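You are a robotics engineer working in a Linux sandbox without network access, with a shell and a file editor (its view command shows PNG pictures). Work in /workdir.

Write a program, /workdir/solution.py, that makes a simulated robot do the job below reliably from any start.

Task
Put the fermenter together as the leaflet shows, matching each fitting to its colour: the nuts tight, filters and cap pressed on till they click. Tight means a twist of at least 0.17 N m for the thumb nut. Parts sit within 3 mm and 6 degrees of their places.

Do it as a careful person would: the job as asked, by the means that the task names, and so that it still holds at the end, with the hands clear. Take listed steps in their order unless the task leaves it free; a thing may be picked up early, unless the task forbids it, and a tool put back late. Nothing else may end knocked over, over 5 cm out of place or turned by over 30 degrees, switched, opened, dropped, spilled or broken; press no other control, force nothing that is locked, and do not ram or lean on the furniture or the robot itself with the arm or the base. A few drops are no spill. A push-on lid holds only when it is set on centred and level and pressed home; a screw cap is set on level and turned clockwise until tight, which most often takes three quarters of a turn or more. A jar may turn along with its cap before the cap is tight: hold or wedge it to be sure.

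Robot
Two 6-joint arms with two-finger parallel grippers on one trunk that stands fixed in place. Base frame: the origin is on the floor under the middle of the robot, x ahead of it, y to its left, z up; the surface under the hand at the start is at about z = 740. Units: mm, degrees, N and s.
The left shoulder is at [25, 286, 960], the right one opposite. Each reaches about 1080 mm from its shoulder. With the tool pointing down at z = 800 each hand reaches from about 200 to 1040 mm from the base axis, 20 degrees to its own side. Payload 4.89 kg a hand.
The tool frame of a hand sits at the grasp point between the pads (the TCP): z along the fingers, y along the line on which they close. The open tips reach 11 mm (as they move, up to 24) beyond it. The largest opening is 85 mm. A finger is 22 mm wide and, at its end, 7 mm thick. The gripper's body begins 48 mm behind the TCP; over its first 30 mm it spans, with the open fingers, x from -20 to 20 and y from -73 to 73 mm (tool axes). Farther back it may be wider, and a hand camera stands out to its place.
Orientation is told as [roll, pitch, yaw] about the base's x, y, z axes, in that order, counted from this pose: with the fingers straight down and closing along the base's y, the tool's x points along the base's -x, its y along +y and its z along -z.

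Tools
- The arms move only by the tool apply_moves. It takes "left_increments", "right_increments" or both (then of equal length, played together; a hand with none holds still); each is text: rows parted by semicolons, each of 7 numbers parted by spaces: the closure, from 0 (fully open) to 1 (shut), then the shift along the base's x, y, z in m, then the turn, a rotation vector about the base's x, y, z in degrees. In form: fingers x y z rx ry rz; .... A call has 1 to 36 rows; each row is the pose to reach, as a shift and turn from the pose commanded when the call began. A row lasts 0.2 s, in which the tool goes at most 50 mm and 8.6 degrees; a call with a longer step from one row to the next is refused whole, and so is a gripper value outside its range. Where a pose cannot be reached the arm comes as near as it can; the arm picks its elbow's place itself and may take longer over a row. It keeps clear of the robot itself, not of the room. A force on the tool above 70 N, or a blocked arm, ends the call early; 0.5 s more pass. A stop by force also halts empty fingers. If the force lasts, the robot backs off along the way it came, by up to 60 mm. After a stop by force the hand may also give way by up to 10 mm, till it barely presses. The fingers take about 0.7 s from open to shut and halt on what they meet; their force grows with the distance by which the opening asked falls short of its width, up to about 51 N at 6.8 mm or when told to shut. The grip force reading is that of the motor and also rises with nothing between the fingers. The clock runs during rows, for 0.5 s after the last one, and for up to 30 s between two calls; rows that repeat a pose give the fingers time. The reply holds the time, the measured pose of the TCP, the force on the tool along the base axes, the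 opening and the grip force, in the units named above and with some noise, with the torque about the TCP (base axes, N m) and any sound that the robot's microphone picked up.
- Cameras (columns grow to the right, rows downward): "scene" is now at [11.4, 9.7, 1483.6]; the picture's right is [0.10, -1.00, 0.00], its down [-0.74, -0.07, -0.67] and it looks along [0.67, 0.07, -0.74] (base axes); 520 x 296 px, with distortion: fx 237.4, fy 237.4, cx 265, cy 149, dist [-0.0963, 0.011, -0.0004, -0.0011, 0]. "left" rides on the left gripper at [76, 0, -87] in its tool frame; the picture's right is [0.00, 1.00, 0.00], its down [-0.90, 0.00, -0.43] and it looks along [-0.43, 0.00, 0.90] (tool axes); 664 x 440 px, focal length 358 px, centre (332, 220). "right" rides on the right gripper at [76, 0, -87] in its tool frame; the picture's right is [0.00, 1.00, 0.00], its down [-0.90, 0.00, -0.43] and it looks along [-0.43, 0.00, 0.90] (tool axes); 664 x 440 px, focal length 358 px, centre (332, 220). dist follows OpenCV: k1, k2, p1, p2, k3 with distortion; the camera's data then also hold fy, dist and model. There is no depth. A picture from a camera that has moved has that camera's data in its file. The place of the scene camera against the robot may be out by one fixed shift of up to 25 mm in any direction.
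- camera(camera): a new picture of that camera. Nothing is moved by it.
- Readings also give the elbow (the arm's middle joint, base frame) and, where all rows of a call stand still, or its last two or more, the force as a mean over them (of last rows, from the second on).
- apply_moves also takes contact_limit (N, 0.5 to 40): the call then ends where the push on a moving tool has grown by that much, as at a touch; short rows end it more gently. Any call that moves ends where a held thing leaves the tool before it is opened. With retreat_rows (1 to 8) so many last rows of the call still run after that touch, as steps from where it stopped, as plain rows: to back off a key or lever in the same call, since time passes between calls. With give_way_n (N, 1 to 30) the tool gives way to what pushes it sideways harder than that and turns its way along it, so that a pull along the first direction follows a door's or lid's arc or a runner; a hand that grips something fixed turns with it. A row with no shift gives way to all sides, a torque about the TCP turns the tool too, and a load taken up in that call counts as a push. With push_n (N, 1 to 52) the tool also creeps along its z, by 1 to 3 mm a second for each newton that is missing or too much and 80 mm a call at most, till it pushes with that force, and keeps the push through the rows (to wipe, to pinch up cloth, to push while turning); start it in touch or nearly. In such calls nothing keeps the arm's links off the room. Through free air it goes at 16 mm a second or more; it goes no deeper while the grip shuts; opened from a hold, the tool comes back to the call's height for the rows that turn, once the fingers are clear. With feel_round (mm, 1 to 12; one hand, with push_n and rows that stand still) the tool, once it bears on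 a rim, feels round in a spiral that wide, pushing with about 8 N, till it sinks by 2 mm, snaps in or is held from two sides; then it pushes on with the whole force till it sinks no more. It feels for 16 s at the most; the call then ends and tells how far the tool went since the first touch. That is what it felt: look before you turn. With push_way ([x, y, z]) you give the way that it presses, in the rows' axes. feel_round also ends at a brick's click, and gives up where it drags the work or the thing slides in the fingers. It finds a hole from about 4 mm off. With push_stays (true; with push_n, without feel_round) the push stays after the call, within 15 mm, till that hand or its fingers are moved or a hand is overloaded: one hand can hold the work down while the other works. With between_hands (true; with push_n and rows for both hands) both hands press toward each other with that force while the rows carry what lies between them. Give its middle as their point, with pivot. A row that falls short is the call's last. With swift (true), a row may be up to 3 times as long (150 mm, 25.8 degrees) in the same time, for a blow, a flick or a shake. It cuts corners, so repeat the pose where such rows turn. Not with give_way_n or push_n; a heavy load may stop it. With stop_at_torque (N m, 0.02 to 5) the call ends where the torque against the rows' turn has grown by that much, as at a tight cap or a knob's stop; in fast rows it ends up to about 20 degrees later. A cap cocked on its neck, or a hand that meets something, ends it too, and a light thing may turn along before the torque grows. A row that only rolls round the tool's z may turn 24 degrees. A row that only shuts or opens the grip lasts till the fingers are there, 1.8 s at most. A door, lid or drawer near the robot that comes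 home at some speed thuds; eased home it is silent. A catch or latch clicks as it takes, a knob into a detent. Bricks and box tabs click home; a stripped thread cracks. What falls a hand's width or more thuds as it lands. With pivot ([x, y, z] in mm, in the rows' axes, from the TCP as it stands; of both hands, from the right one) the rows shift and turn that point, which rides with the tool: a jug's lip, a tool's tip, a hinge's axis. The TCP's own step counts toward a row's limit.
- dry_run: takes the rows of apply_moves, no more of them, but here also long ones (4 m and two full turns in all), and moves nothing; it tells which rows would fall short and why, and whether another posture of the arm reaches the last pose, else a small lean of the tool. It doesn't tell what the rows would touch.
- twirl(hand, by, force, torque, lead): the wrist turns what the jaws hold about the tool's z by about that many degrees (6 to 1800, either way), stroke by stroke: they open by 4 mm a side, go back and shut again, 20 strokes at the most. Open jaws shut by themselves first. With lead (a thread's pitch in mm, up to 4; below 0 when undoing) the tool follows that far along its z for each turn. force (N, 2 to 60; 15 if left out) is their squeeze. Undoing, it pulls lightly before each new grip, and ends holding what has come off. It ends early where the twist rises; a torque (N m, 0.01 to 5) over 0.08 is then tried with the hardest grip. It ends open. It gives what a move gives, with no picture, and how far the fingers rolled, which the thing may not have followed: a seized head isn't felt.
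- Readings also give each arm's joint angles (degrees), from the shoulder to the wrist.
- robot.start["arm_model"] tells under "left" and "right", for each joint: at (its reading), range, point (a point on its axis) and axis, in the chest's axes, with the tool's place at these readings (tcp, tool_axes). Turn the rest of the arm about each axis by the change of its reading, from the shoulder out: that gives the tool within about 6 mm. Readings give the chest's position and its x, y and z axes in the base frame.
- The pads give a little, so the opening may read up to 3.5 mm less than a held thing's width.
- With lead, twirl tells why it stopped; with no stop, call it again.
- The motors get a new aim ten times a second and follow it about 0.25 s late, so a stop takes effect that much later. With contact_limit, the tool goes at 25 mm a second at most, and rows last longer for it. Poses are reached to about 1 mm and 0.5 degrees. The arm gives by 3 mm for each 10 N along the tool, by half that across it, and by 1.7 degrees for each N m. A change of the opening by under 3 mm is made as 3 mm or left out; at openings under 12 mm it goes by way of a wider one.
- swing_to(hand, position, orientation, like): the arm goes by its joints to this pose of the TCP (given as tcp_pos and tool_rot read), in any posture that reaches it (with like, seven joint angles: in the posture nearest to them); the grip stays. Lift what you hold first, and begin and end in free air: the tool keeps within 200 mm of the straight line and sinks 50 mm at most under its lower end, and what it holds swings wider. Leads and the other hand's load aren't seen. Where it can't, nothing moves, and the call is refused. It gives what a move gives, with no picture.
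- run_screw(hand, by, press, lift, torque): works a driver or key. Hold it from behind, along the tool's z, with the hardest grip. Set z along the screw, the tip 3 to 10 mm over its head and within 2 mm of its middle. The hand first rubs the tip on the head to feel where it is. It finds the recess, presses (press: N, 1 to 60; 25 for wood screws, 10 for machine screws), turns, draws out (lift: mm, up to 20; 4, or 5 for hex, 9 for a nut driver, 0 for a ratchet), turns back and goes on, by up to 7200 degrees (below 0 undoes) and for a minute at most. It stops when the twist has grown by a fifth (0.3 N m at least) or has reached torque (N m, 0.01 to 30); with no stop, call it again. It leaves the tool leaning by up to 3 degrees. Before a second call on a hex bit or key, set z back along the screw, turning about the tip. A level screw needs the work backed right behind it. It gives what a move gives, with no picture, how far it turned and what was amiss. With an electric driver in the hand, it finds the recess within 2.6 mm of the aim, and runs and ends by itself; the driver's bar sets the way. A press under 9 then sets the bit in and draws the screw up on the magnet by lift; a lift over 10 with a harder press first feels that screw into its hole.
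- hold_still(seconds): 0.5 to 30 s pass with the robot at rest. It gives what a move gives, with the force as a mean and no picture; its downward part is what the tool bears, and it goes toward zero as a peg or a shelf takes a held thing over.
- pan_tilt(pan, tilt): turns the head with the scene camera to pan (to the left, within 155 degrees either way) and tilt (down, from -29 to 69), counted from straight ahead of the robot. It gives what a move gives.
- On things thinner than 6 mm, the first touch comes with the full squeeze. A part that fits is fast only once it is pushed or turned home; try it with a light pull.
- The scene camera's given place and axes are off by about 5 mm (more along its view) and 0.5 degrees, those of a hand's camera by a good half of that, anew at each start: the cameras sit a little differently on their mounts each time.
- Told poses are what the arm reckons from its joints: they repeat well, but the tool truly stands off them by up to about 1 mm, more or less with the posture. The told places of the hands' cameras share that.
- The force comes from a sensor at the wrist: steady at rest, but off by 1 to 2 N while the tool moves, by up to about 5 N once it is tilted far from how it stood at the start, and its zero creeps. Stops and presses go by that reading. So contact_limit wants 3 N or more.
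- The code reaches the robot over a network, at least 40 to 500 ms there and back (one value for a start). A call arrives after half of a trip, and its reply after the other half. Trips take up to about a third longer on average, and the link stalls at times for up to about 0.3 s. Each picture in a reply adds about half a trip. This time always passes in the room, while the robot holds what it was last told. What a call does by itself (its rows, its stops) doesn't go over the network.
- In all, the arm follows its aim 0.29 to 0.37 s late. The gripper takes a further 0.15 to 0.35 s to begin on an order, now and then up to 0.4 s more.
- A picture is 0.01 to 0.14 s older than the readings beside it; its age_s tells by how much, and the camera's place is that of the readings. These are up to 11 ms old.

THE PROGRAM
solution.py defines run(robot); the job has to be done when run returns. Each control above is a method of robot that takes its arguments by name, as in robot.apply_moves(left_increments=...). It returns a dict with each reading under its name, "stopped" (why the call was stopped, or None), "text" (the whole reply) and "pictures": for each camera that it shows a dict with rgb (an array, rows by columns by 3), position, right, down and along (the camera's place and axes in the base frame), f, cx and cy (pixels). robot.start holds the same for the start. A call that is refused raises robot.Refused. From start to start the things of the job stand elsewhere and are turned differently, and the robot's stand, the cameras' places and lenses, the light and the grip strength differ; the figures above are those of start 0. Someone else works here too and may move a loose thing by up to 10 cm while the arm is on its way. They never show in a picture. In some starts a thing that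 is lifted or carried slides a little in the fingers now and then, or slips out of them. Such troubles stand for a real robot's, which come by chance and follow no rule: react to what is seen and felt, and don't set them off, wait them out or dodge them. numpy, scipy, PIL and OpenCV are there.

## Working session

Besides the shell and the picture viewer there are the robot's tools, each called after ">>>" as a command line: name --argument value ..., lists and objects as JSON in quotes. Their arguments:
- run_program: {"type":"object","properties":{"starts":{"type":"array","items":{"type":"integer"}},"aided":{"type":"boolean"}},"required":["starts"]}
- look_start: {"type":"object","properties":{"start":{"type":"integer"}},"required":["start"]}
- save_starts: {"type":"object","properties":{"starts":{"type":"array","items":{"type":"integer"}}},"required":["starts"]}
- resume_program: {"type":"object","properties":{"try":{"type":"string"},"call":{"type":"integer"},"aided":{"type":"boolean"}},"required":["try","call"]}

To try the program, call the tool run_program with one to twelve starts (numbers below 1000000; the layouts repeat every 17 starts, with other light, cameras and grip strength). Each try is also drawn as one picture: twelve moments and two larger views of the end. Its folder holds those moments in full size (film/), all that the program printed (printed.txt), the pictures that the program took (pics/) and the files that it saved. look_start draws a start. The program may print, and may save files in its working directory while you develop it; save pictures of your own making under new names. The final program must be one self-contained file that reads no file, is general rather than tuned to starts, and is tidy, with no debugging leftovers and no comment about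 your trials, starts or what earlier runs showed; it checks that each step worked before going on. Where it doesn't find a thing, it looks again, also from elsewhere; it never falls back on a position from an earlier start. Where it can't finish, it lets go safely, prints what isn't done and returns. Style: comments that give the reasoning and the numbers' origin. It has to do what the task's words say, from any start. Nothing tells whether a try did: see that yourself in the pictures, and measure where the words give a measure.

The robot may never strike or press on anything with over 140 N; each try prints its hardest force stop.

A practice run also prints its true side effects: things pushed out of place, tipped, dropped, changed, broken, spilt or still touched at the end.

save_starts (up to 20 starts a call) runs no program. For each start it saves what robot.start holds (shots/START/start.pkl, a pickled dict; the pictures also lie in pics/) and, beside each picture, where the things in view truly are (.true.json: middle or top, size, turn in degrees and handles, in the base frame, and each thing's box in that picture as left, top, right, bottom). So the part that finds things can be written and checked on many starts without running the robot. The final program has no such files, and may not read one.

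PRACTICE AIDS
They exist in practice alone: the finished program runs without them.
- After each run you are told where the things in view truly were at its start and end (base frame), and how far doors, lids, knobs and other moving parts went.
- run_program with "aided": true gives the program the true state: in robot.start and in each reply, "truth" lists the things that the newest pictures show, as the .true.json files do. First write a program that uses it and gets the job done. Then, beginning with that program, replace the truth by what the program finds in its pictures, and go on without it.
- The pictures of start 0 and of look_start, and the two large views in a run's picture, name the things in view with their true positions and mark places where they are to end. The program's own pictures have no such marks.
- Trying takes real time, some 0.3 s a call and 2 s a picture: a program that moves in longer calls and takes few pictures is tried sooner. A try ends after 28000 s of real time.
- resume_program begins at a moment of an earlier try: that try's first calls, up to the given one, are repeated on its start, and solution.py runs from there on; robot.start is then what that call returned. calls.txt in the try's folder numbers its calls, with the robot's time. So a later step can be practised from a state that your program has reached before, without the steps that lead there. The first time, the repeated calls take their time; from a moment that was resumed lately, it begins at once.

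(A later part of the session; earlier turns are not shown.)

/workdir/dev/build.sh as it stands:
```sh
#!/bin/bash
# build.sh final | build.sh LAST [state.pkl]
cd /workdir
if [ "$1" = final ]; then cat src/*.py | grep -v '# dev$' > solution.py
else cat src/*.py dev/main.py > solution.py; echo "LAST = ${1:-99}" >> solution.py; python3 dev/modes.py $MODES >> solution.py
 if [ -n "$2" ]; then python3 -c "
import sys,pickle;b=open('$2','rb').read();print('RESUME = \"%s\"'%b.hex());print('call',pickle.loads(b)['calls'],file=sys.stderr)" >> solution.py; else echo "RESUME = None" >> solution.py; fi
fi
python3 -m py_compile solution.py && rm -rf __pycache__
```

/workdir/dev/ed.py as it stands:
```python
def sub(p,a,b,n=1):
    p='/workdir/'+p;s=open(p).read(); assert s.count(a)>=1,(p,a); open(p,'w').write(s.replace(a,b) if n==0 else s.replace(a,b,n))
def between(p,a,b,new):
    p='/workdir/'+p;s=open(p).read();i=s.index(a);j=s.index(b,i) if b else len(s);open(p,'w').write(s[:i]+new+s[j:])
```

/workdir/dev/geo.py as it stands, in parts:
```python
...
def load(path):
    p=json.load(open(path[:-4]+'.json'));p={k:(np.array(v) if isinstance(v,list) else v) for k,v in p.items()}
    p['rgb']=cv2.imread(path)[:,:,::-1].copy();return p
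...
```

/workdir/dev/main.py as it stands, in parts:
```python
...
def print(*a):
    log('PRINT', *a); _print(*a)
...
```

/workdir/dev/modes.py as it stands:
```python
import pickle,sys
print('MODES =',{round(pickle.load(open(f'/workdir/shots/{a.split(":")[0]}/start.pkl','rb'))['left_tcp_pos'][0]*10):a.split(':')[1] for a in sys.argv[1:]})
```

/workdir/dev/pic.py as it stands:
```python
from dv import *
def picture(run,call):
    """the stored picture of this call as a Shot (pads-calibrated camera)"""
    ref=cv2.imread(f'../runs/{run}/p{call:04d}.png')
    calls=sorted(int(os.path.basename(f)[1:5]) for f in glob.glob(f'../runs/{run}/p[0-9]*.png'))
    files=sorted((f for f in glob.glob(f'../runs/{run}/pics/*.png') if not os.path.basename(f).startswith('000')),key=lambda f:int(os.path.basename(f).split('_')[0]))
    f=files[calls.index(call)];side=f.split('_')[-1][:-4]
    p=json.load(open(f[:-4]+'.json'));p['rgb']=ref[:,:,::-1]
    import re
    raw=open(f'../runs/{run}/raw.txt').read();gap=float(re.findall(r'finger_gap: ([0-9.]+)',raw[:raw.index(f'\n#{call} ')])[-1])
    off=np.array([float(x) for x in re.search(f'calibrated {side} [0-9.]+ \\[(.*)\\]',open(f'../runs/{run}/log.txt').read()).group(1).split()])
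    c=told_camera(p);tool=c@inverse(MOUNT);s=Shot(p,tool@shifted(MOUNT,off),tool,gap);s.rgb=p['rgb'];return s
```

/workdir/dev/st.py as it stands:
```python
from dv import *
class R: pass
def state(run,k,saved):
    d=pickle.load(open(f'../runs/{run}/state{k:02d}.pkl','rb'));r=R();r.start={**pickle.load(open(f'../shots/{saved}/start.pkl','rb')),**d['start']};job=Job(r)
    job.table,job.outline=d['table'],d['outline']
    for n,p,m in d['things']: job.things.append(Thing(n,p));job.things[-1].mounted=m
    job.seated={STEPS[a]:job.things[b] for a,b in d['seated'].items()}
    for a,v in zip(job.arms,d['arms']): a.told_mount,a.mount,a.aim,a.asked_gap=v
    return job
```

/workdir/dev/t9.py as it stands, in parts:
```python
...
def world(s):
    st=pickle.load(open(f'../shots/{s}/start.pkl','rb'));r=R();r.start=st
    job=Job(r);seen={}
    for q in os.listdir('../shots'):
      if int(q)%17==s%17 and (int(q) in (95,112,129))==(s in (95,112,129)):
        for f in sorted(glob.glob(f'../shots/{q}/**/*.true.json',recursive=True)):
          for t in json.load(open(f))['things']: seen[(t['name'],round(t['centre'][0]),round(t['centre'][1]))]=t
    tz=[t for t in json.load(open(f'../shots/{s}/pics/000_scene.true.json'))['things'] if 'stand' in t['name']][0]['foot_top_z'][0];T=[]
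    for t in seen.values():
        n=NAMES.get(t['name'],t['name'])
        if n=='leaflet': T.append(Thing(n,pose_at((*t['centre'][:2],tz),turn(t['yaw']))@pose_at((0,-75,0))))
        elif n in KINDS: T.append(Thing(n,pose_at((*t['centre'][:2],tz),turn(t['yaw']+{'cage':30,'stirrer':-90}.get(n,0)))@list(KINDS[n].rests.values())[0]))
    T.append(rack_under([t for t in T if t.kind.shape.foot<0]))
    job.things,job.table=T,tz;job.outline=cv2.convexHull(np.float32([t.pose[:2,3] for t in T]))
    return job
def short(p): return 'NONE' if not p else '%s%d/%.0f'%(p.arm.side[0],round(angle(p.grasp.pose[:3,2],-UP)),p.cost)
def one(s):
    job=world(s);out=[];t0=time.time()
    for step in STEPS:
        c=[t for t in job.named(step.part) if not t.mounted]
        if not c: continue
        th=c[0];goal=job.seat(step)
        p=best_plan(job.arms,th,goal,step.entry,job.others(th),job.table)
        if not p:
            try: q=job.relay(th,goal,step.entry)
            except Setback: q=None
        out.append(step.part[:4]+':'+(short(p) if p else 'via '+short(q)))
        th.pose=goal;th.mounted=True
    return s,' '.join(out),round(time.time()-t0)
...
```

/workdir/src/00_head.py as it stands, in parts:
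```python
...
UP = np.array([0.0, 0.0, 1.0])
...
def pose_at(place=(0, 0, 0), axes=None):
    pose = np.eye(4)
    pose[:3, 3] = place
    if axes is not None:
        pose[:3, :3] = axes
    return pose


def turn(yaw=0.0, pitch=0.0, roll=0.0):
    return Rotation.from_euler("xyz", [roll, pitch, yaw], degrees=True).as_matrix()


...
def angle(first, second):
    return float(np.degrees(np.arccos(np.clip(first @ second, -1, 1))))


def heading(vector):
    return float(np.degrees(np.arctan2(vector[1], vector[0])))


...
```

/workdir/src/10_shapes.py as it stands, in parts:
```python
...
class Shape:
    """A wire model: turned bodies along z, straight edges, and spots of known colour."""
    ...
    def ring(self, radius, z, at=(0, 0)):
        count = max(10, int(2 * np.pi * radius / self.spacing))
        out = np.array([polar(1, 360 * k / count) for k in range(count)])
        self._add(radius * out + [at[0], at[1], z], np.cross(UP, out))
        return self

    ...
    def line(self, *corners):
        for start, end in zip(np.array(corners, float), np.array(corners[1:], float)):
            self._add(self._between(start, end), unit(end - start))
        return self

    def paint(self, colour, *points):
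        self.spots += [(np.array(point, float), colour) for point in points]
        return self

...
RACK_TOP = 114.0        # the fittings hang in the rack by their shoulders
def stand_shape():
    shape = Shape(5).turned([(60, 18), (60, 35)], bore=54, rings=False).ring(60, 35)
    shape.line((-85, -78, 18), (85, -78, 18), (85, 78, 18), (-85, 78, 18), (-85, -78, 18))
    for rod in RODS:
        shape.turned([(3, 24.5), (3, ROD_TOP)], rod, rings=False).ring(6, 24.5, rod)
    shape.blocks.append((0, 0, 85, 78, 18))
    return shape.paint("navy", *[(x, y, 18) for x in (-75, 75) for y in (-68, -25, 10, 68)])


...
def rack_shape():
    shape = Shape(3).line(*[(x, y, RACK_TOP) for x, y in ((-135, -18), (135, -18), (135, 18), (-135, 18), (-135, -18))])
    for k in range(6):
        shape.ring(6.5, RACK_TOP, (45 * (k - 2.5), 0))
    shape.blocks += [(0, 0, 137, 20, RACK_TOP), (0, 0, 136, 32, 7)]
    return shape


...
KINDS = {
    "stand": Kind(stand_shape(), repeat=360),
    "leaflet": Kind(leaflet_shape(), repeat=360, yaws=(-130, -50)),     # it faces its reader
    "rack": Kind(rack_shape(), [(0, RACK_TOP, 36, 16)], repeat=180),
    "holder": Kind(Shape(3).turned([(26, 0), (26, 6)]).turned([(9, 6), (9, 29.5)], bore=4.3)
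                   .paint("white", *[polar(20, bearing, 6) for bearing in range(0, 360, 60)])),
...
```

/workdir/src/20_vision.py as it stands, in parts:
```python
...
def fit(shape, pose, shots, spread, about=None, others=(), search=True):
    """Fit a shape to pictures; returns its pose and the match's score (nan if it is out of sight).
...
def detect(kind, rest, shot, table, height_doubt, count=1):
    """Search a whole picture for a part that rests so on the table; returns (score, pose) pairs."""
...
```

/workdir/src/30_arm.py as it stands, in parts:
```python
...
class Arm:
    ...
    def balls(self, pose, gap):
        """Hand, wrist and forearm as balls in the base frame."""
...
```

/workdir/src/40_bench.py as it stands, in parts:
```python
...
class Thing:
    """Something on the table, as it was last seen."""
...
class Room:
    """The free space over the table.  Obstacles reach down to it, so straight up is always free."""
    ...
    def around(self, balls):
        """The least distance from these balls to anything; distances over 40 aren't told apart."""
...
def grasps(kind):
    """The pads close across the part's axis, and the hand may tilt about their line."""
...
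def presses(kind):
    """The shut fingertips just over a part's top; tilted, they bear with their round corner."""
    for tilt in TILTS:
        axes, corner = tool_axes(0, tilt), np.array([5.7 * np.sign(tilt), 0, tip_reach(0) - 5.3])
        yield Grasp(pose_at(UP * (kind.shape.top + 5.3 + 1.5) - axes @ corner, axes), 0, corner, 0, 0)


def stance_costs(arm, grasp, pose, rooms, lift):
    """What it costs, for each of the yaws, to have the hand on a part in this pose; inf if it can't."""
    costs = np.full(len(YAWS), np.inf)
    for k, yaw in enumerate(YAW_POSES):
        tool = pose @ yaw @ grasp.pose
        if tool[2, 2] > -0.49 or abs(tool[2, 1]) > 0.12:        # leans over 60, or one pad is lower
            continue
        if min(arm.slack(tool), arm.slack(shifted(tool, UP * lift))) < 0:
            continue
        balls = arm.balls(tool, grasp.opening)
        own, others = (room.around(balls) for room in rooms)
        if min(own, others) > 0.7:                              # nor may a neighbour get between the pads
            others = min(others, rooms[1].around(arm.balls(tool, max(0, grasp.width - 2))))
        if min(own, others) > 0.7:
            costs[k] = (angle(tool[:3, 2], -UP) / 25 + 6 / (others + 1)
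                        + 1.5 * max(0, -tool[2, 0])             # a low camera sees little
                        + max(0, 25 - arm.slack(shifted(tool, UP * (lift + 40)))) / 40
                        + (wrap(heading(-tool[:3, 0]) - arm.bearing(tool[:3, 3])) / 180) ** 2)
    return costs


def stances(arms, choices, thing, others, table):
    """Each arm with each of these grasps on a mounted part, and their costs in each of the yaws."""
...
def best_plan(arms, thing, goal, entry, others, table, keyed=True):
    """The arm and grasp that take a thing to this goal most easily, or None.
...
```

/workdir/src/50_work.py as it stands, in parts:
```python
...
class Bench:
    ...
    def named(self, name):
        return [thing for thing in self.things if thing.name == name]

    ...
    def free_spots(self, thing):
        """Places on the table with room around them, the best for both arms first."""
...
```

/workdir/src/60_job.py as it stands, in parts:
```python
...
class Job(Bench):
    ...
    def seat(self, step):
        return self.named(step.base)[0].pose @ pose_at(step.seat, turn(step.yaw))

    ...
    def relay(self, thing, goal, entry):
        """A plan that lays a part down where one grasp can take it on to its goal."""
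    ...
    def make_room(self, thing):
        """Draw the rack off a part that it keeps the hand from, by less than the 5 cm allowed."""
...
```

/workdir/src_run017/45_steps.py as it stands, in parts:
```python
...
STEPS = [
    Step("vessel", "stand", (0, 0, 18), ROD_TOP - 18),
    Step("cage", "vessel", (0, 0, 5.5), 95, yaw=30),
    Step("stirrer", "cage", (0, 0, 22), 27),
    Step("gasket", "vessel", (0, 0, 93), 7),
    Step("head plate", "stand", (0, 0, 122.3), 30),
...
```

View /workdir/v/a.png

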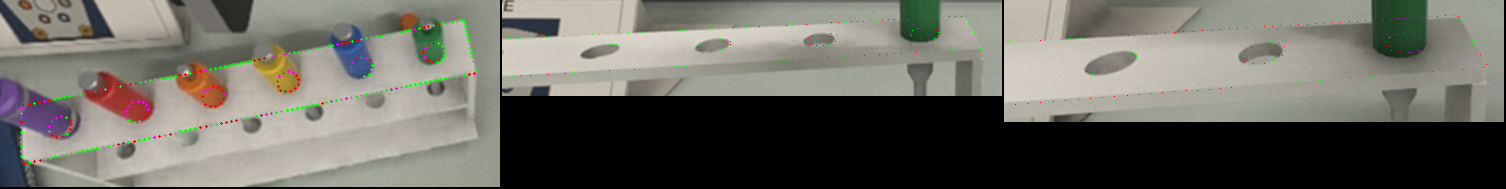

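```bash
cd /workdir/dev && cat > t26.py <<'E'
from pic import *
from st import state
job=state('017_start146',15,10);rack=job.named('rack')[0]
S=[picture('017_start146',c) for c in (23,560,562)]
for w in (17.5,18,18.5,19,19.5):
  for r in (6.5,7):
    shape = Shape(3).line(*[(x, y, RACK_TOP) for x, y in ((-135, -w), (135, -w), (135, w), (-135, w), (-135, -w))])
    for k in range(6): shape.ring(r, RACK_TOP, (45 * (k - 2.5), 0))
    print(w,r,[round(fit(shape,rack.pose,[s],(4,4,.8,0,0,4))[1],2) for s in S])
s=[picture('017_start109',c) for c in (8,10,13,15,18,20,22,24,26)]
print([(round(a,2),heading(p[:3,0])) for a,p in detect(KINDS['stand'],np.eye(4),s[0],740,6)])
p=detect(KINDS['stand'],np.eye(4),s[0],740,6)[0][1]
print([(round(b,2),round(heading(a[:3,0])),a[:3,3]) for a,b in [fit(KINDS["stand"].shape, p @ pose_at(axes=turn(yaw)), s[1:], (3, 3, 5, 0, 0, 2)) for yaw in (0, 90, 180, 270)]])
E
python3 t26.py; sed -i 's/try: q=job.relay(th,goal,step.entry)/q=job.relay(th,goal,step.entry)/; /except Setback: q=None/d' t9.py; nproc; time python3 t9.py 0 1 2 3 4 5 6 7 8 9 10 11 12 13 14 15 16 112 | sed 's/vess://;s/cage://;s/gask://;s/head://;s/nut://g;s/temp://;s/oxyg://;s/acid://;s/samp://'
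```

```text
17.5 6.5 [0.48, 0.79, 0.7]
17.5 7 [0.49, 0.78, 0.69]
18 6.5 [0.51, 0.75, 0.56]
18 7 [0.51, 0.73, 0.58]
18.5 6.5 [0.49, 0.68, 0.46]
18.5 7 [0.5, 0.66, 0.44]
19 6.5 [0.44, 0.59, 0.4]
19 7 [0.47, 0.57, 0.41]
19.5 6.5 [0.37, 0.5, 0.51]
19.5 7 [0.4, 0.49, 0.45]
[(0.51, -8.400166357776802)]
[(0.43, -13, array([833.09, -63.1 , 737.8 ])), (0.73, 77, array([833.25, -62.89, 738.36])), (0.37, 169, array([834.26, -65.92, 734.55])), (0.46, -103, array([832.93, -62.98, 738.67]))]
2
0 l0/0 l0/2 stir:r60/12 l0/3 l0/1 l0/1 r0/1 r10/2 r0/1 r0/1 r0/2 via NONE exha:via NONE air :r0/5 moto:l0/1 163
1 l0/0 l0/2 stir:l30/5 r0/3 l0/1 l0/1 l0/1 l0/1 r0/1 r0/1 r0/1 r0/2 exha:l0/1 air :r0/4 moto:r0/1 11
2 l0/0 l0/2 stir:r60/6 l0/3 l0/1 l0/1 l0/1 l0/1 l0/2 r10/3 l0/1 l0/2 exha:l0/1 air :r20/7 moto:r20/4 9
3 l0/0 l0/2 stir:l60/6 l0/3 l0/1 l0/1 l10/3 l0/1 r0/2 r0/1 l0/1 l0/2 exha:l0/1 air :r10/5 moto:l0/1 11
4 l0/0 l0/2 stir:l45/6 l0/3 l0/1 l10/3 l0/2 l0/1 l20/4 r20/4 l10/3 l10/4 exha:l0/1 air :r45/10 moto:l10/2 10
5 l0/0 l0/2 stir:r45/6 l0/3 l0/1 l0/1 r0/1 r0/1 r0/1 r0/1 l0/1 r0/2 exha:l0/1 air :r0/4 moto:r0/1 10
6 l0/0 l0/2 stir:r30/5 r0/3 l10/2 l0/1 l0/1 r10/2 l0/1 r0/1 l0/1 r0/2 exha:l0/1 air :r0/4 moto:r0/1 11
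7 via NONE via l0/4 stir:l30/11 via NONE via NONE r0/1 r0/1 r0/1 via NONE r10/3 via NONE r0/2 exha:via NONE air :r0/4 moto:r10/2 249
8 l0/0 l0/2 stir:r30/5 l0/3 l0/1 l0/1 l0/1 l10/4 l0/2 l20/5 r20/4 l10/4 l20/5 exha:l10/2 air :r45/10 moto:l0/1 11
9 l0/0 l0/2 stir:via l90/6 l0/3 l0/1 l0/1 l0/1 l0/1 l0/1 l0/1 l0/1 l0/2 exha:l0/1 air :l0/4 moto:l0/1 10
10 l0/1 l0/3 stir:l45/5 l0/3 via NONE l10/2 r0/2 via NONE l20/3 r30/5 r20/5 r20/4 via NONE exha:r10/3 air :via NONE moto:l20/3 190
11 l0/0 l0/2 stir:via NONE l0/3 l0/1 l0/1 l0/1 l0/1 l0/1 l0/1 l0/1 l0/2 exha:l0/1 air :via NONE moto:l0/1 99
12 l0/0 l0/2 stir:r45/6 r0/3 l0/1 l0/1 r0/1 l0/1 r0/1 r0/1 r0/1 r0/2 exha:l0/1 air :r0/4 moto:l0/1 11
13 l0/0 via NONE stir:r30/5 l0/3 l0/1 l0/1 r0/1 l0/1 l10/3 r10/4 via NONE l10/3 exha:l0/1 air :l30/8 moto:r20/4 130
14 l0/0 via l0/3 stir:l60/7 l0/3 l0/1 r0/1 l0/1 l0/1 r0/1 r0/1 r0/1 r0/2 exha:r0/1 air :r0/4 moto:r0/1 14
15 l0/0 l0/2 stir:r45/5 r0/3 r0/1 r0/1 r0/1 l0/1 r0/1 r0/1 r0/1 r0/2 exha:r0/1 air :r0/4 moto:r0/1 13
16 l0/0 l0/2 stir:l45/5 l0/3 l0/1 l0/1 l0/1 r10/4 l10/3 l20/4 l0/2 l10/3 exha:l0/1 air :l30/8 moto:l0/1 10
112 r0/0 r0/2 stir:r45/5 r0/3 r0/1 r10/2 r0/1 r0/1 r0/1 r0/1 r0/1 r0/1 r0/2 exha:r0/1 air :r0/4 moto:r0/1 11
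real	8m35.869s
user	14m32.722s
sys	1m33.161s
```

```bash
cd /workdir/dev && python3 - <<'E'
import os,json,collections
D=collections.defaultdict(lambda:collections.defaultdict(list))
for q in sorted(os.listdir('../shots'),key=int):
    T=json.load(open(f'../shots/{q}/pics/000_scene.true.json'))['things']
    s=[t for t in T if 'stand' in t['name']]
    D[int(q)%17][(round(s[0]['centre'][0]),round(s[0]['centre'][1]),s[0]['yaw']) if s else None].append(int(q))
for k in sorted(D): print(k,{a:(len(b) if len(b)>3 else b) for a,b in D[k].items()})
E
```

```text
0 {(724, 82, -94.0): 5}
1 {(724, 47, -101.0): 4}
2 {(703, 208, -81.0): [2, 104, 121]}
3 {(680, 185, -86.0): [3, 105, 122]}
4 {(745, 257, -76.0): 5}
5 {(612, 140, -85.0): [5, 107]}
6 {(468, 130, -86.0): [6, 108]}
7 {(831, -63, 77.0): 10, (831, -62, 77.0): [41, 92, 194]}
8 {(742, 232, -79.0): 6}
9 {(684, 406, -68.0): 5}
10 {(865, 50, 19.0): 10, (647, -576, -26.0): [95, 112, 129]}
11 {(672, 367, 27.0): 4}
12 {(617, 190, -87.0): [12, 114]}
13 {(779, 124, 4.0): 6}
14 {(648, -48, -99.0): [14, 116]}
15 {(684, -83, -106.0): [15, 100]}
16 {(764, 230, 14.0): 6}
```

```bash
cd /workdir/dev && cat > e1.py <<'E'
from ed import *
sub('src/40_bench.py','''        if min(own, others) > 0.7:                              # nor may a neighbour get between the pads
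            others = min(others, rooms[1].around(arm.balls(tool, max(0, grasp.width - 2))))
        if min(own, others) > 0.7:
''','''        # The fingers must also be clear when shut, or they would pinch a neighbour with the part.
        if min(own, others) > 0.7 and rooms[1].around(arm.balls(tool, max(0, grasp.width - 2))) > 0.7:
''')
sub('src/10_shapes.py','''    shape = Shape(3).line(*[(x, y, RACK_TOP) for x, y in ((-135, -18), (135, -18), (135, 18), (-135, 18), (-135, -18))])
''','''    shape = Shape(3).rectangle(135, 17.6, RACK_TOP)
''')
sub('src/10_shapes.py','''    shape.line((-85, -78, 18), (85, -78, 18), (85, 78, 18), (-85, 78, 18), (-85, -78, 18))
''','''    shape.rectangle(85, 78, 18)
''')
sub('src/10_shapes.py','''    def paint(self''','''    def rectangle(self, x, y, z):
        return self.line((-x, -y, z), (x, -y, z), (x, y, z), (-x, y, z), (-x, -y, z))

    def paint(self''')
sub('dev/t9.py','''['things']: seen[(t['name'],round(t['centre'][0]),round(t['centre'][1]))]=t''','''['things']:
            if not any(k[0]==t['name'] and np.hypot(k[1]-t['centre'][0],k[2]-t['centre'][1])<8 for k in seen): seen[(t['name'],round(t['centre'][0]),round(t['centre'][1]))]=t''')
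sub('dev/t9.py',"    job=world(s);out=[];t0=time.time()\n","    job=world(s);out=[str([n for n in KINDS if len(job.named(n))>(4 if n=='nut' else 1)])];t0=time.time()\n")
E
python3 e1.py;  time python3 t9.py 0 7 10 11 13 14 | sed 's/vess://;s/cage://;s/gask://;s/head://;s/nut://g;s/temp://;s/oxyg://;s/acid://;s/samp://'
```

```text
0 [] l0/0 l0/2 stir:r60/12 l0/1 l0/1 l0/1 l0/1 r10/2 r0/1 r0/1 r0/1 r0/2 exha:r0/1 air :r0/5 moto:l0/0 9
7 [] l0/1 via l0/4 stir:l30/11 r0/1 l10/2 l0/1 r0/1 r0/1 r10/3 r10/3 r10/3 r0/2 exha:r0/1 air :r0/4 moto:r10/2 15
10 [] l0/1 l0/3 stir:l45/5 l0/1 l0/2 l10/2 r0/1 l0/1 r30/5 r20/5 r20/4 r10/4 exha:r10/3 air :r20/10 moto:l20/3 10
11 [] l0/0 l0/2 stir:r45/5 l0/1 l0/1 l0/1 l0/1 l0/1 l0/1 l0/1 l0/1 l0/1 exha:l0/1 air :l0/4 moto:l0/1 6
13 [] l0/0 l0/2 stir:r30/5 l0/1 l0/1 l0/1 r0/1 l0/1 l10/3 r10/4 l0/2 l10/3 exha:l0/1 air :l30/8 moto:r20/4 10
14 [] l0/0 via l0/3 stir:l60/7 l0/1 l0/1 r0/1 l0/1 l0/1 r0/1 r0/1 r0/1 r0/2 exha:r0/1 air :r0/4 moto:r0/0 11
real	0m32.760s
user	0m56.511s
sys	0m4.577s
```

```bash
cd /workdir/dev && cat > t27.py <<'E'
from t9 import *
def one(s):
    job=world(s);out=[];t0=time.time();rng=np.random.default_rng(s)
    job.things=[t for t in job.things if t.name in ('stand','rack','leaflet','holder','motor')]
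    for step in STEPS[:15]:
        th=Thing(step.part,job.seat(step));th.mounted=True;job.things.append(th)
    for step in STEPS[15:18]:
        th=Thing(step.part,np.eye(4));th.pose=pose_at((*job.free_spots(th)[3],job.table),turn(rng.uniform(0,360)))@list(th.kind.rests.values())[0];job.things.append(th);goal=job.seat(step)
        p=best_plan(job.arms,th,goal,step.entry,job.others(th),job.table)
        out.append(step.part[:4]+':'+(short(p) if p else 'via '+short(job.relay(th,goal,step.entry))))
        th.pose=goal;th.mounted=True
        st=min(stances(job.arms, presses(th.kind), th, job.others(th), job.table),key=lambda stance: stance[2].min(), default=None)
        out.append('p%d/%.1f'%(round(angle(st[1].pose[:3,2],-UP)),st[2].min()) if st else 'NOPRESS')
    return s,' '.join(out),round(time.time()-t0)
if __name__=='__main__':
  for r in Pool(2).imap(one,list(map(int,sys.argv[1:]))): print(*r)
E
time python3 t27.py 0 1 2 3 4 5 6 7 8 9 10 11 12 13 14 15 16 112
```

```text
0 cap:l0/1 p0/0.5 exha:r60/6 p0/0.2 air :via r90/6 p0/0.6 21
1 cap:l0/1 p0/0.5 exha:via r90/6 p0/0.2 air :l30/7 p0/0.5 23
2 cap:l0/1 p0/0.5 exha:l60/5 p0/0.2 air :r45/6 p0/0.6 6
3 cap:l0/1 p0/0.5 exha:r60/6 p0/0.2 air :r45/6 p0/0.6 7
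4 cap:l0/1 p0/0.5 exha:l60/5 p0/0.2 air :l60/6 p0/0.6 6
5 cap:l0/1 p0/0.5 exha:l45/5 p0/0.2 air :l60/6 p0/0.6 9
6 cap:r0/2 p0/0.5 exha:l60/5 p0/0.2 air :l60/6 p0/0.5 10
7 cap:r0/1 p0/0.5 exha:l60/6 p0/0.2 air :r60/6 p0/0.8 6
8 cap:l0/2 p0/0.5 exha:via NONE p0/0.2 air :via r90/11 p0/0.6 100
9 cap:l0/1 p0/0.5 exha:l60/5 p0/0.2 air :l60/6 p0/0.6 6
10 cap:l0/1 p0/1.1 exha:l45/5 p10/0.8 air :via r90/9 p10/1.2 20
11 cap:l0/1 p0/0.5 exha:l60/5 p0/0.2 air :l45/5 p0/0.5 6
12 cap:l0/1 p0/0.5 exha:r45/5 p0/0.2 air :via r90/6 p0/0.6 28
13 cap:l0/1 p0/0.5 exha:l60/6 p0/0.2 air :l45/8 p0/0.5 6
14 cap:l0/1 p0/0.5 exha:l60/5 p0/0.2 air :r60/6 p0/0.6 9
15 cap:l0/1 p0/0.5 exha:l60/6 p0/0.2 air :l60/6 p0/0.6 8
16 cap:l0/1 p0/0.5 exha:l60/5 p0/0.2 air :via r90/6 p0/0.5 21
112 cap:r0/1 p0/0.5 exha:via r90/6 p0/0.2 air :via r90/6 p0/0.5 27
real	2m50.844s
user	4m17.687s
sys	0m58.998s
```

```bash
cd /workdir/dev && cat > t28.py <<'E'
from t9 import *
s=8
job=world(s);rng=np.random.default_rng(s)
job.things=[t for t in job.things if t.name in ('stand','rack','leaflet','holder','motor')]
print([(t.name,t.pose[:2,3],round(heading(t.pose[:3,0]))) for t in job.things])
for step in STEPS[:16]:
    th=Thing(step.part,job.seat(step));th.mounted=True;job.things.append(th)
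rng.uniform(0,360)
for step in STEPS[16:18]:
  th=Thing(step.part,np.eye(4));th.pose=pose_at((*job.free_spots(th)[3],job.table),turn(rng.uniform(0,360)))@list(th.kind.rests.values())[0];job.things.append(th);goal=job.seat(step)
  print(th.middle,heading(th.pose[:3,2]),job.free_spots(th))
  crowd=Room(job.others(th),-np.inf)
  for arm in job.arms:
    for pose in (th.pose,goal):
      print(arm.side,[(round(np.degrees(np.arctan2(g.pose[0,2],-g.pose[2,2]))),int(np.isfinite(stance_costs(arm,g,pose,(Room([Thing(th.name,pose)],job.table),crowd),20)).sum())) for g in list(grasps(th.kind))[1::3][:15]])
  th.pose=goal
E
python3 t28.py
```

```text
[('stand', array([742., 232.]), -79), ('motor', array([794.,  39.]), 68), ('rack', array([884.  , -54.17]), -83)]
[800. 100. 753.] -4.580336398346805 [(720, -20), (760, -100), (720, 80), (800, 100), (680, 380), (760, 400)]
left [(0, 0), (10, 0), (-10, 0), (20, 0), (-20, 0), (30, 0), (-30, 0), (45, 0), (-45, 0), (60, 0), (-60, 0), (-75, 0), (75, 0), (-90, 0), (90, 0)]
left [(0, 32), (10, 32), (-10, 33), (20, 32), (-20, 33), (30, 32), (-30, 30), (45, 26), (-45, 22), (60, 23), (-60, 19), (-75, 0), (75, 0), (-90, 0), (90, 0)]
right [(0, 0), (10, 0), (-10, 0), (20, 0), (-20, 0), (30, 0), (-30, 0), (45, 0), (-45, 0), (60, 0), (-60, 0), (-75, 0), (75, 0), (-90, 0), (90, 0)]
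right [(0, 0), (10, 0), (-10, 0), (20, 0), (-20, 0), (30, 8), (-30, 4), (45, 12), (-45, 8), (60, 13), (-60, 9), (-75, 0), (75, 0), (-90, 0), (90, 0)]
[800. 100. 753.] 114.73590185478602 [(720, -20), (760, -100), (720, 80), (800, 100), (680, 380), (760, 400)]
left [(0, 0), (10, 0), (-10, 0), (20, 0), (-20, 0), (30, 0), (-30, 0), (45, 0), (-45, 0), (60, 0), (-60, 0), (-75, 0), (75, 0), (-90, 0), (90, 0)]
left [(0, 18), (10, 16), (-10, 16), (20, 12), (-20, 12), (30, 10), (-30, 10), (45, 7), (-45, 7), (60, 7), (-60, 7), (-75, 0), (75, 0), (-90, 0), (90, 0)]
right [(0, 0), (10, 0), (-10, 0), (20, 0), (-20, 0), (30, 0), (-30, 0), (45, 0), (-45, 0), (60, 0), (-60, 0), (-75, 0), (75, 0), (-90, 0), (90, 1)]
right [(0, 0), (10, 0), (-10, 0), (20, 3), (-20, 3), (30, 5), (-30, 5), (45, 6), (-45, 5), (60, 8), (-60, 6), (-75, 0), (75, 0), (-90, 0), (90, 0)]
```

```bash
cd /workdir
dev/build.sh
```

```text
(no output)
```

>>> run_program --starts '[146,8,13,16,4,0,6,2]' --aided true

```text
start 146: the program ran to its end; ended at 2116 s after 762 calls; force stops 0; side effects: none; picture: runs/018_start146/film.png
truly, at the start (base frame, mm): fermenter stand middle [865.0, 50.0, 806.0], turned 19.0 degrees; glass vessel middle [862.0, 252.0, 784.0], turned 82.0 degrees; baffle cage middle [919.0, 405.0, 779.0], turned -76.0 degrees; stirrer middle [712.0, 289.0, 752.0], turned -167.0 degrees; gasket middle [672.0, 188.0, 739.0], turned -180.0 degrees; head plate middle [736.0, 453.0, 750.0], turned -72.0 degrees; exhaust cooler middle [898.0, -117.0, 865.0], turned -83.0 degrees; acidity probe middle [904.0, -161.0, 825.0], turned -83.0 degrees; sampling pipe middle [909.0, -204.0, 826.0], turned -83.0 degrees; temperature probe middle [915.0, -248.0, 824.0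], turned -83.0 degrees; oxygen probe middle [920.0, -292.0, 825.0], turned -83.0 degrees; air pipe middle [926.0, -335.0, 816.0], turned -83.0 degrees; stirrer motor middle [811.0, -184.0, 777.0], turned -159.0 degrees; thumb nut middle [622.0, -152.0, 744.0], turned 78.0 degrees; thumb nut middle [660.0, -14.0, 744.0], turned 84.0 degrees; thumb nut middle [652.0, 31.0, 744.0], turned -170.0 degrees
truly, at the end (base frame, mm): fermenter stand middle [865.0, 51.0, 806.0], turned 19.0 degrees; glass vessel middle [865.0, 51.0, 804.0], turned 111.0 degrees; baffle cage middle [866.0, 51.0, 804.0], turned -112.0 degrees; head plate middle [865.0, 48.0, 872.0], turned 19.0 degrees; exhaust cooler middle [838.0, 73.0, 889.0], turned -44.0 degrees; acidity probe middle [858.0, 17.0, 849.0], turned -104.0 degrees; sampling pipe middle [832.0, 39.0, 851.0], turned -93.0 degrees; temperature probe middle [896.0, 62.0, 848.0], turned -3.0 degrees; oxygen probe middle [890.0, 28.0, 849.0], turned 6.0 degrees; air pipe middle [870.0, 84.0, 840.0], turned -63.0 degrees; stirrer motor middle [865.0, 51.0, 911.0], turned 160.0 degrees; thumb nut middle [907.0, 109.0, 871.0], turned -92.0 degrees; thumb nut middle [796.0, 70.0, 872.0], turned -162.0 degrees; thumb nut middle [924.0, 9.0, 871.0], turned 11.0 degrees; thumb nut middle [846.0, -19.0, 872.0], turned 175.0 degrees; air filter middle [870.0, 84.0, 922.0], turned -110.0 degrees
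Trying again: the cage no longer lay as it had been seen.
Trying again: the oxygen probe did not go down into its place.
END

start 8: the program ran to its end; ended at 1648 s after 590 calls; force stops 0; side effects: none; picture: runs/018_start8/film.png
truly, at the start (base frame, mm): fermenter stand middle [742.0, 232.0, 814.0], turned -79.0 degrees; glass vessel middle [823.0, 440.0, 792.0], turned -171.0 degrees; baffle cage middle [885.0, 660.0, 787.0], turned 58.0 degrees; stirrer middle [728.0, -240.0, 760.0], turned -47.0 degrees; gasket middle [684.0, 396.0, 747.0], turned 101.0 degrees; head plate middle [623.0, 614.0, 758.0], turned 129.0 degrees; exhaust cooler middle [871.0, 55.0, 873.0], turned -83.0 degrees; acidity probe middle [876.0, 11.0, 833.0], turned -83.0 degrees; sampling pipe middle [881.0, -32.0, 834.0], turned -83.0 degrees; temperature probe middle [887.0, -76.0, 832.0], turned -83.0 degrees; oxygen probe middle [892.0, -120.0, 833.0], turned -83.0 degrees; air pipe middle [897.0, -163.0, 824.0], turned -83.0 degrees; stirrer motor middle [794.0, 39.0, 785.0], turned 68.0 degrees; thumb nut middle [784.0, -121.0, 752.0], turned -48.0 degrees; thumb nut middle [681.0, -28.0, 752.0], turned 148.0 degrees; thumb nut middle [877.0, 115.0, 752.0], turned -98.0 degrees
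truly, at the end (base frame, mm): fermenter stand middle [742.0, 232.0, 814.0], turned -79.0 degrees; glass vessel middle [742.0, 233.0, 812.0], turned -179.0 degrees; baffle cage middle [742.0, 233.0, 812.0], turned 34.0 degrees; stirrer middle [742.0, 233.0, 842.0], turned 106.0 degrees; head plate middle [739.0, 231.0, 880.0], turned -79.0 degrees; exhaust cooler middle [768.0, 255.0, 897.0], turned -72.0 degrees; acidity probe middle [710.0, 243.0, 857.0], turned -92.0 degrees; sampling pipe middle [736.0, 266.0, 859.0], turned -152.0 degrees; temperature probe middle [749.0, 199.0, 856.0], turned -113.0 degrees; oxygen probe middle [716.0, 210.0, 857.0], turned -146.0 degrees; air pipe middle [774.0, 221.0, 848.0], turned -52.0 degrees; stirrer motor middle [794.0, 39.0, 785.0], turned 68.0 degrees; thumb nut middle [676.0, 261.0, 880.0], turned 99.0 degrees; thumb nut middle [793.0, 182.0, 879.0], turned -65.0 degrees; thumb nut middle [771.0, 298.0, 880.0], turned -86.0 degrees; thumb nut middle [692.0, 180.0, 879.0], turned -179.0 degrees
Trying again: the vessel slipped out of the fingers.
Trying again: no grasp takes the air filter to its place.
Trying again: no grasp takes the air filter to its place.
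Trying again: no grasp takes the air filter to its place.
Trying again: no grasp takes the air filter to its place.
Trying again: no grasp takes the air filter to its place.
FAILED p)
    ~~~~~~~~~~^^^^^^
  File "solution.py", line 1702, in mount
    self.make_room(loose[0])
    ~~~~~~~~~~~~~~^^^^^^^^^^
  File "solution.py", line 1659, in make_room
    raise Setback(f"no grasp takes the {thing.name} to its place")
<run_path>.Setback: no grasp takes the air filter to its place

start 13: the program ran to its end; ended at 1814 s after 621 calls; force stops 0; side effects: none; picture: runs/018_start13/film.png
truly, at the start (base frame, mm): fermenter stand middle [779.0, 124.0, 803.0], turned 4.0 degrees; glass vessel middle [780.0, 381.0, 782.0], turned 25.0 degrees; baffle cage middle [782.0, 539.0, 777.0], turned -11.0 degrees; stirrer middle [553.0, 25.0, 750.0], turned 29.0 degrees; gasket middle [611.0, 382.0, 737.0], turned 178.0 degrees; head plate middle [580.0, 639.0, 748.0], turned 98.0 degrees; exhaust cooler middle [758.0, -18.0, 863.0], turned -83.0 degrees; acidity probe middle [764.0, -61.0, 823.0], turned -83.0 degrees; sampling pipe middle [769.0, -105.0, 824.0], turned -83.0 degrees; temperature probe middle [774.0, -149.0, 822.0], turned -83.0 degrees; oxygen probe middle [779.0, -193.0, 823.0], turned -83.0 degrees; air pipe middle [785.0, -236.0, 814.0], turned -83.0 degrees; stirrer motor middle [864.0, -261.0, 775.0], turned -120.0 degrees; thumb nut middle [514.0, -63.0, 741.0], turned 95.0 degrees; thumb nut middle [540.0, 222.0, 741.0], turned 162.0 degrees; thumb nut middle [638.0, 160.0, 741.0], turned -11.0 degrees
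truly, at the end (base frame, mm): fermenter stand middle [779.0, 124.0, 803.0], turned 4.0 degrees; glass vessel middle [778.0, 125.0, 801.0], turned 0.0 degrees; baffle cage middle [779.0, 125.0, 801.0], turned 3.0 degrees; gasket middle [778.0, 125.0, 849.0], turned 162.0 degrees; head plate middle [780.0, 121.0, 871.0], turned 4.0 degrees; exhaust cooler middle [761.0, 153.0, 888.0], turned -18.0 degrees; acidity probe middle [764.0, 94.0, 847.0], turned 21.0 degrees; sampling pipe middle [745.0, 122.0, 849.0], turned -68.0 degrees; oxygen probe middle [799.0, 96.0, 847.0], turned -89.0 degrees; air pipe middle [794.0, 156.0, 839.0], turned -159.0 degrees; stirrer motor middle [780.0, 124.0, 910.0], turned -57.0 degrees; thumb nut middle [742.0, 63.0, 870.0], turned -77.0 degrees; thumb nut middle [824.0, 68.0, 870.0], turned 156.0 degrees; thumb nut middle [717.0, 161.0, 870.0], turned -91.0 degrees; air filter middle [794.0, 156.0, 920.0], turned -32.0 degrees; exhaust filter middle [761.0, 153.0, 942.0], turned -76.0 degrees
Trying again: the cap slipped out of the fingers.
Trying again: the air filter slipped out of the fingers.
Trying again: the fingers met something on their way down to the air filter.
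Trying again: the fingers met something on their way down to the air filter.
END

start 16: the program ran to its end; ended at 1660 s after 598 calls; force stops 0; side effects: none; picture: runs/018_start16/film.png
truly, at the start (base frame, mm): fermenter stand middle [764.0, 230.0, 810.0], turned 14.0 degrees; glass vessel middle [748.0, 435.0, 789.0], turned 130.0 degrees; baffle cage middle [726.0, 623.0, 784.0], turned -69.0 degrees; stirrer middle [573.0, 265.0, 757.0], turned -179.0 degrees; gasket middle [529.0, 455.0, 744.0], turned -87.0 degrees; head plate middle [513.0, 634.0, 755.0], turned 33.0 degrees; exhaust cooler middle [811.0, 79.0, 870.0], turned -79.0 degrees; acidity probe middle [819.0, 36.0, 830.0], turned -79.0 degrees; sampling pipe middle [828.0, -7.0, 831.0], turned -79.0 degrees; temperature probe middle [836.0, -50.0, 829.0], turned -79.0 degrees; oxygen probe middle [844.0, -94.0, 830.0], turned -79.0 degrees; air pipe middle [852.0, -137.0, 821.0], turned -79.0 degrees; stirrer motor middle [733.0, -88.0, 782.0], turned -101.0 degrees; thumb nut middle [527.0, 147.0, 748.0], turned 4.0 degrees; thumb nut middle [658.0, -229.0, 748.0], turned 39.0 degrees; thumb nut middle [793.0, -159.0, 748.0], turned 176.0 degrees
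truly, at the end (base frame, mm): fermenter stand middle [764.0, 230.0, 810.0], turned 14.0 degrees; glass vessel middle [763.0, 230.0, 808.0], turned 122.0 degrees; baffle cage middle [764.0, 230.0, 808.0], turned -105.0 degrees; gasket middle [763.0, 230.0, 856.0], turned -123.0 degrees; head plate middle [764.0, 227.0, 877.0], turned 14.0 degrees; exhaust cooler middle [740.0, 255.0, 894.0], turned -6.0 degrees; acidity probe middle [754.0, 198.0, 854.0], turned 34.0 degrees; sampling pipe middle [730.0, 222.0, 855.0], turned -65.0 degrees; oxygen probe middle [787.0, 206.0, 854.0], turned -116.0 degrees; air pipe middle [773.0, 264.0, 845.0], turned -155.0 degrees; stirrer motor middle [763.0, 231.0, 916.0], turned -147.0 degrees; thumb nut middle [738.0, 163.0, 876.0], turned 158.0 degrees; thumb nut middle [818.0, 182.0, 876.0], turned -162.0 degrees; thumb nut middle [697.0, 257.0, 876.0], turned -151.0 degrees; air filter middle [773.0, 264.0, 926.0], turned 53.0 degrees; exhaust filter middle [740.0, 255.0, 948.0], turned -146.0 degrees
Trying again: the vessel no longer lay as it had been seen.
END

start 4: the program ran to its end; ended at 1587 s after 598 calls; force stops 0; side effects: none; picture: runs/018_start4/film.png
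truly, at the start (base frame, mm): fermenter stand middle [745.0, 257.0, 807.0], turned -76.0 degrees; glass vessel middle [808.0, 452.0, 786.0], turned -74.0 degrees; baffle cage middle [746.0, 582.0, 781.0], turned -109.0 degrees; stirrer middle [607.0, 88.0, 754.0], turned 112.0 degrees; gasket middle [584.0, 401.0, 741.0], turned -79.0 degrees; head plate middle [542.0, 563.0, 752.0], turned -95.0 degrees; exhaust cooler middle [866.0, 63.0, 867.0], turned -89.0 degrees; acidity probe middle [867.0, 19.0, 826.0], turned -89.0 degrees; sampling pipe middle [868.0, -25.0, 828.0], turned -89.0 degrees; temperature probe middle [868.0, -69.0, 825.0], turned -89.0 degrees; oxygen probe middle [869.0, -113.0, 826.0], turned -89.0 degrees; air pipe middle [870.0, -157.0, 818.0], turned -89.0 degrees; stirrer motor middle [771.0, -184.0, 779.0], turned -62.0 degrees; thumb nut middle [624.0, 251.0, 745.0], turned -178.0 degrees; thumb nut middle [718.0, -211.0, 745.0], turned 136.0 degrees; thumb nut middle [554.0, 261.0, 745.0], turned 44.0 degrees
truly, at the end (base frame, mm): fermenter stand middle [745.0, 257.0, 807.0], turned -76.0 degrees; glass vessel middle [745.0, 258.0, 805.0], turned -79.0 degrees; baffle cage middle [746.0, 258.0, 805.0], turned -155.0 degrees; gasket middle [745.0, 258.0, 853.0], turned -114.0 degrees; head plate middle [741.0, 257.0, 874.0], turned -75.0 degrees; exhaust cooler middle [769.0, 282.0, 891.0], turned -74.0 degrees; acidity probe middle [712.0, 267.0, 850.0], turned -64.0 degrees; sampling pipe middle [736.0, 290.0, 852.0], turned -155.0 degrees; temperature probe middle [753.0, 225.0, 849.0], turned -114.0 degrees; oxygen probe middle [720.0, 233.0, 850.0], turned -145.0 degrees; air pipe middle [778.0, 248.0, 842.0], turned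 -54.0 degrees; stirrer motor middle [744.0, 257.0, 913.0], turned -8.0 degrees; thumb nut middle [698.0, 202.0, 873.0], turned -145.0 degrees; thumb nut middle [770.0, 324.0, 873.0], turned 168.0 degrees; thumb nut middle [677.0, 282.0, 873.0], turned 32.0 degrees; thumb nut middle [799.0, 210.0, 873.0], turned 103.0 degrees
END

start 0: the program ran to its end; ended at 1745 s after 635 calls; force stops 0; side effects: none; picture: runs/018_start0/film.png
truly, at the start (base frame, mm): fermenter stand middle [724.0, 82.0, 811.0], turned -94.0 degrees; glass vessel middle [822.0, 243.0, 790.0], turned -9.0 degrees; baffle cage middle [822.0, 465.0, 785.0], turned -174.0 degrees; stirrer middle [867.0, 43.0, 758.0], turned -18.0 degrees; gasket middle [627.0, 306.0, 745.0], turned -16.0 degrees; head plate middle [628.0, 491.0, 756.0], turned -153.0 degrees; exhaust cooler middle [773.0, -124.0, 871.0], turned -75.0 degrees; acidity probe middle [784.0, -166.0, 831.0], turned -75.0 degrees; sampling pipe middle [795.0, -209.0, 832.0], turned -75.0 degrees; temperature probe middle [806.0, -251.0, 830.0], turned -75.0 degrees; oxygen probe middle [818.0, -294.0, 831.0], turned -75.0 degrees; air pipe middle [829.0, -336.0, 822.0], turned -75.0 degrees; stirrer motor middle [597.0, -126.0, 783.0], turned -173.0 degrees; thumb nut middle [525.0, -50.0, 749.0], turned 64.0 degrees; thumb nut middle [539.0, -181.0, 749.0], turned -165.0 degrees; thumb nut middle [688.0, -268.0, 749.0], turned 60.0 degrees
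truly, at the end (base frame, mm): fermenter stand middle [724.0, 82.0, 811.0], turned -94.0 degrees; glass vessel middle [724.0, 83.0, 809.0], turned -34.0 degrees; baffle cage middle [724.0, 83.0, 809.0], turned 153.0 degrees; head plate middle [721.0, 83.0, 878.0], turned -94.0 degrees; exhaust cooler middle [755.0, 97.0, 895.0], turned -109.0 degrees; acidity probe middle [697.0, 102.0, 855.0], turned 100.0 degrees; sampling pipe middle [727.0, 116.0, 856.0], turned -29.0 degrees; temperature probe middle [722.0, 48.0, 854.0], turned 50.0 degrees; oxygen probe middle [693.0, 68.0, 855.0], turned -29.0 degrees; stirrer motor middle [725.0, 82.0, 917.0], turned -138.0 degrees; thumb nut middle [760.0, 20.0, 877.0], turned -175.0 degrees; thumb nut middle [769.0, 138.0, 877.0], turned -96.0 degrees; thumb nut middle [662.0, 45.0, 877.0], turned 112.0 degrees; thumb nut middle [668.0, 128.0, 877.0], turned -85.0 degrees; air filter middle [752.0, 63.0, 927.0], turned -127.0 degrees; exhaust filter middle [755.0, 97.0, 949.0], turned -155.0 degrees
Trying again: the stirrer no longer lay as it had been seen.
END

start 6: the program ran to its end; ended at 1110 s after 293 calls; force stops 0; side effects: none; picture: runs/018_start6/film.png
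truly, at the start (base frame, mm): fermenter stand middle [468.0, 130.0, 810.0], turned -86.0 degrees; glass vessel middle [542.0, 312.0, 789.0], turned 13.0 degrees; baffle cage middle [697.0, 419.0, 784.0], turned -73.0 degrees; stirrer middle [426.0, -130.0, 756.0], turned 0.0 degrees; gasket middle [360.0, 322.0, 744.0], turned -101.0 degrees; head plate middle [375.0, 514.0, 755.0], turned -141.0 degrees; exhaust cooler middle [545.0, -72.0, 870.0], turned -87.0 degrees; acidity probe middle [548.0, -116.0, 829.0], turned -87.0 degrees; sampling pipe middle [550.0, -160.0, 831.0], turned -87.0 degrees; temperature probe middle [553.0, -203.0, 828.0], turned -87.0 degrees; oxygen probe middle [556.0, -247.0, 829.0], turned -87.0 degrees; air pipe middle [558.0, -291.0, 821.0], turned -87.0 degrees; stirrer motor middle [362.0, -153.0, 782.0], turned -80.0 degrees; thumb nut middle [318.0, -23.0, 748.0], turned 155.0 degrees; thumb nut middle [637.0, -90.0, 748.0], turned -31.0 degrees; thumb nut middle [352.0, -285.0, 748.0], turned -117.0 degrees
truly, at the end (base frame, mm): fermenter stand middle [468.0, 130.0, 810.0], turned -86.0 degrees; glass vessel middle [469.0, 129.0, 808.0], turned -4.0 degrees; baffle cage middle [470.0, 130.0, 808.0], turned -85.0 degrees; stirrer middle [470.0, 130.0, 838.0], turned 124.0 degrees; head plate middle [465.0, 129.0, 877.0], turned -86.0 degrees; exhaust cooler middle [505.0, -74.0, 870.0], turned -87.0 degrees; acidity probe middle [508.0, -118.0, 829.0], turned -87.0 degrees; sampling pipe middle [511.0, -162.0, 831.0], turned -87.0 degrees; temperature probe middle [513.0, -206.0, 828.0], turned -87.0 degrees; oxygen probe middle [516.0, -250.0, 829.0], turned -86.0 degrees; air pipe middle [519.0, -294.0, 821.0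], turned -86.0 degrees; stirrer motor middle [362.0, -153.0, 782.0], turned -80.0 degrees; thumb nut middle [513.0, 73.0, 877.0], turned 180.0 degrees; thumb nut middle [591.0, -43.0, 751.0], turned -21.0 degrees; thumb nut middle [506.0, 191.0, 877.0], turned -19.0 degrees; thumb nut middle [407.0, 167.0, 877.0], turned 170.0 degrees
Trying again: the vessel no longer lay as it had been seen.
Trying again: the gasket slipped out of the fingers.
Trying again: the nut slipped out of the fingers.
Trying again: no grasp takes the nut to its place.
Trying again: no grasp takes the nut to its place.
Trying again: no grasp takes the nut to its place.
Trying again: no grasp takes the nut to its place.
Trying again: no grasp takes the nut to its place.
FAILED unt(step)
    ~~~~~~~~~~^^^^^^
  File "solution.py", line 1702, in mount
    self.make_room(loose[0])
    ~~~~~~~~~~~~~~^^^^^^^^^^
  File "solution.py", line 1659, in make_room
    raise Setback(f"no grasp takes the {thing.name} to its place")
<run_path>.Setback: no grasp takes the nut to its place

start 2: the program ran to its end; ended at 484 s after 148 calls; force stops 0; side effects: none; picture: runs/018_start2/film.png
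truly, at the start (base frame, mm): fermenter stand middle [703.0, 208.0, 817.0], turned -81.0 degrees; glass vessel middle [723.0, 392.0, 796.0], turned 17.0 degrees; baffle cage middle [723.0, 548.0, 791.0], turned 122.0 degrees; stirrer middle [433.0, 255.0, 764.0], turned -136.0 degrees; gasket middle [524.0, 405.0, 751.0], turned -80.0 degrees; head plate middle [541.0, 646.0, 762.0], turned 120.0 degrees; exhaust cooler middle [693.0, 0.0, 877.0], turned -75.0 degrees; acidity probe middle [705.0, -43.0, 837.0], turned -75.0 degrees; sampling pipe middle [716.0, -85.0, 838.0], turned -75.0 degrees; temperature probe middle [727.0, -128.0, 836.0], turned -75.0 degrees; oxygen probe middle [739.0, -170.0, 837.0], turned -75.0 degrees; air pipe middle [750.0, -213.0, 828.0], turned -75.0 degrees; stirrer motor middle [829.0, -170.0, 789.0], turned 139.0 degrees; thumb nut middle [458.0, 65.0, 755.0], turned -45.0 degrees; thumb nut middle [487.0, -30.0, 755.0], turned -178.0 degrees; thumb nut middle [539.0, -255.0, 755.0], turned -117.0 degrees
truly, at the end (base frame, mm): fermenter stand middle [703.0, 208.0, 817.0], turned -81.0 degrees; glass vessel middle [702.0, 209.0, 815.0], turned 4.0 degrees; baffle cage middle [703.0, 208.0, 815.0], turned 40.0 degrees; stirrer middle [433.0, 255.0, 764.0], turned -136.0 degrees; gasket middle [524.0, 405.0, 751.0], turned -80.0 degrees; exhaust cooler middle [693.0, 0.0, 877.0], turned -75.0 degrees; acidity probe middle [705.0, -43.0, 837.0], turned -75.0 degrees; sampling pipe middle [716.0, -85.0, 838.0], turned -75.0 degrees; temperature probe middle [727.0, -128.0, 836.0], turned -75.0 degrees; oxygen probe middle [739.0, -170.0, 837.0], turned -75.0 degrees; air pipe middle [750.0, -213.0, 828.0], turned -75.0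 degrees; stirrer motor middle [829.0, -170.0, 789.0], turned 139.0 degrees; thumb nut middle [458.0, 65.0, 755.0], turned -45.0 degrees; thumb nut middle [487.0, -30.0, 755.0], turned -178.0 degrees; air filter middle [471.0, 121.0, 757.0], turned -12.0 degrees; pipe cap middle [488.0, 22.0, 755.0], turned -33.0 degrees
Trying again: the right hand did not arrive (out of reach).
Trying again: the right hand did not arrive (out of reach).
Trying again: the right hand did not arrive (out of reach).
Trying again: the right hand did not arrive (out of reach).
Trying again: the right hand did not arrive (out of reach).
FAILED lution.py", line 1202, in travel
    arm.move(up, gap, over, goal)
    ~~~~~~~~^^^^^^^^^^^^^^^^^^^^^
  File "solution.py", line 865, in move
    raise Setback(f"the {self.side} hand did not arrive ({stop or 'it stands off its aim'})")
<run_path>.Setback: the right hand did not arrive (out of reach)
```

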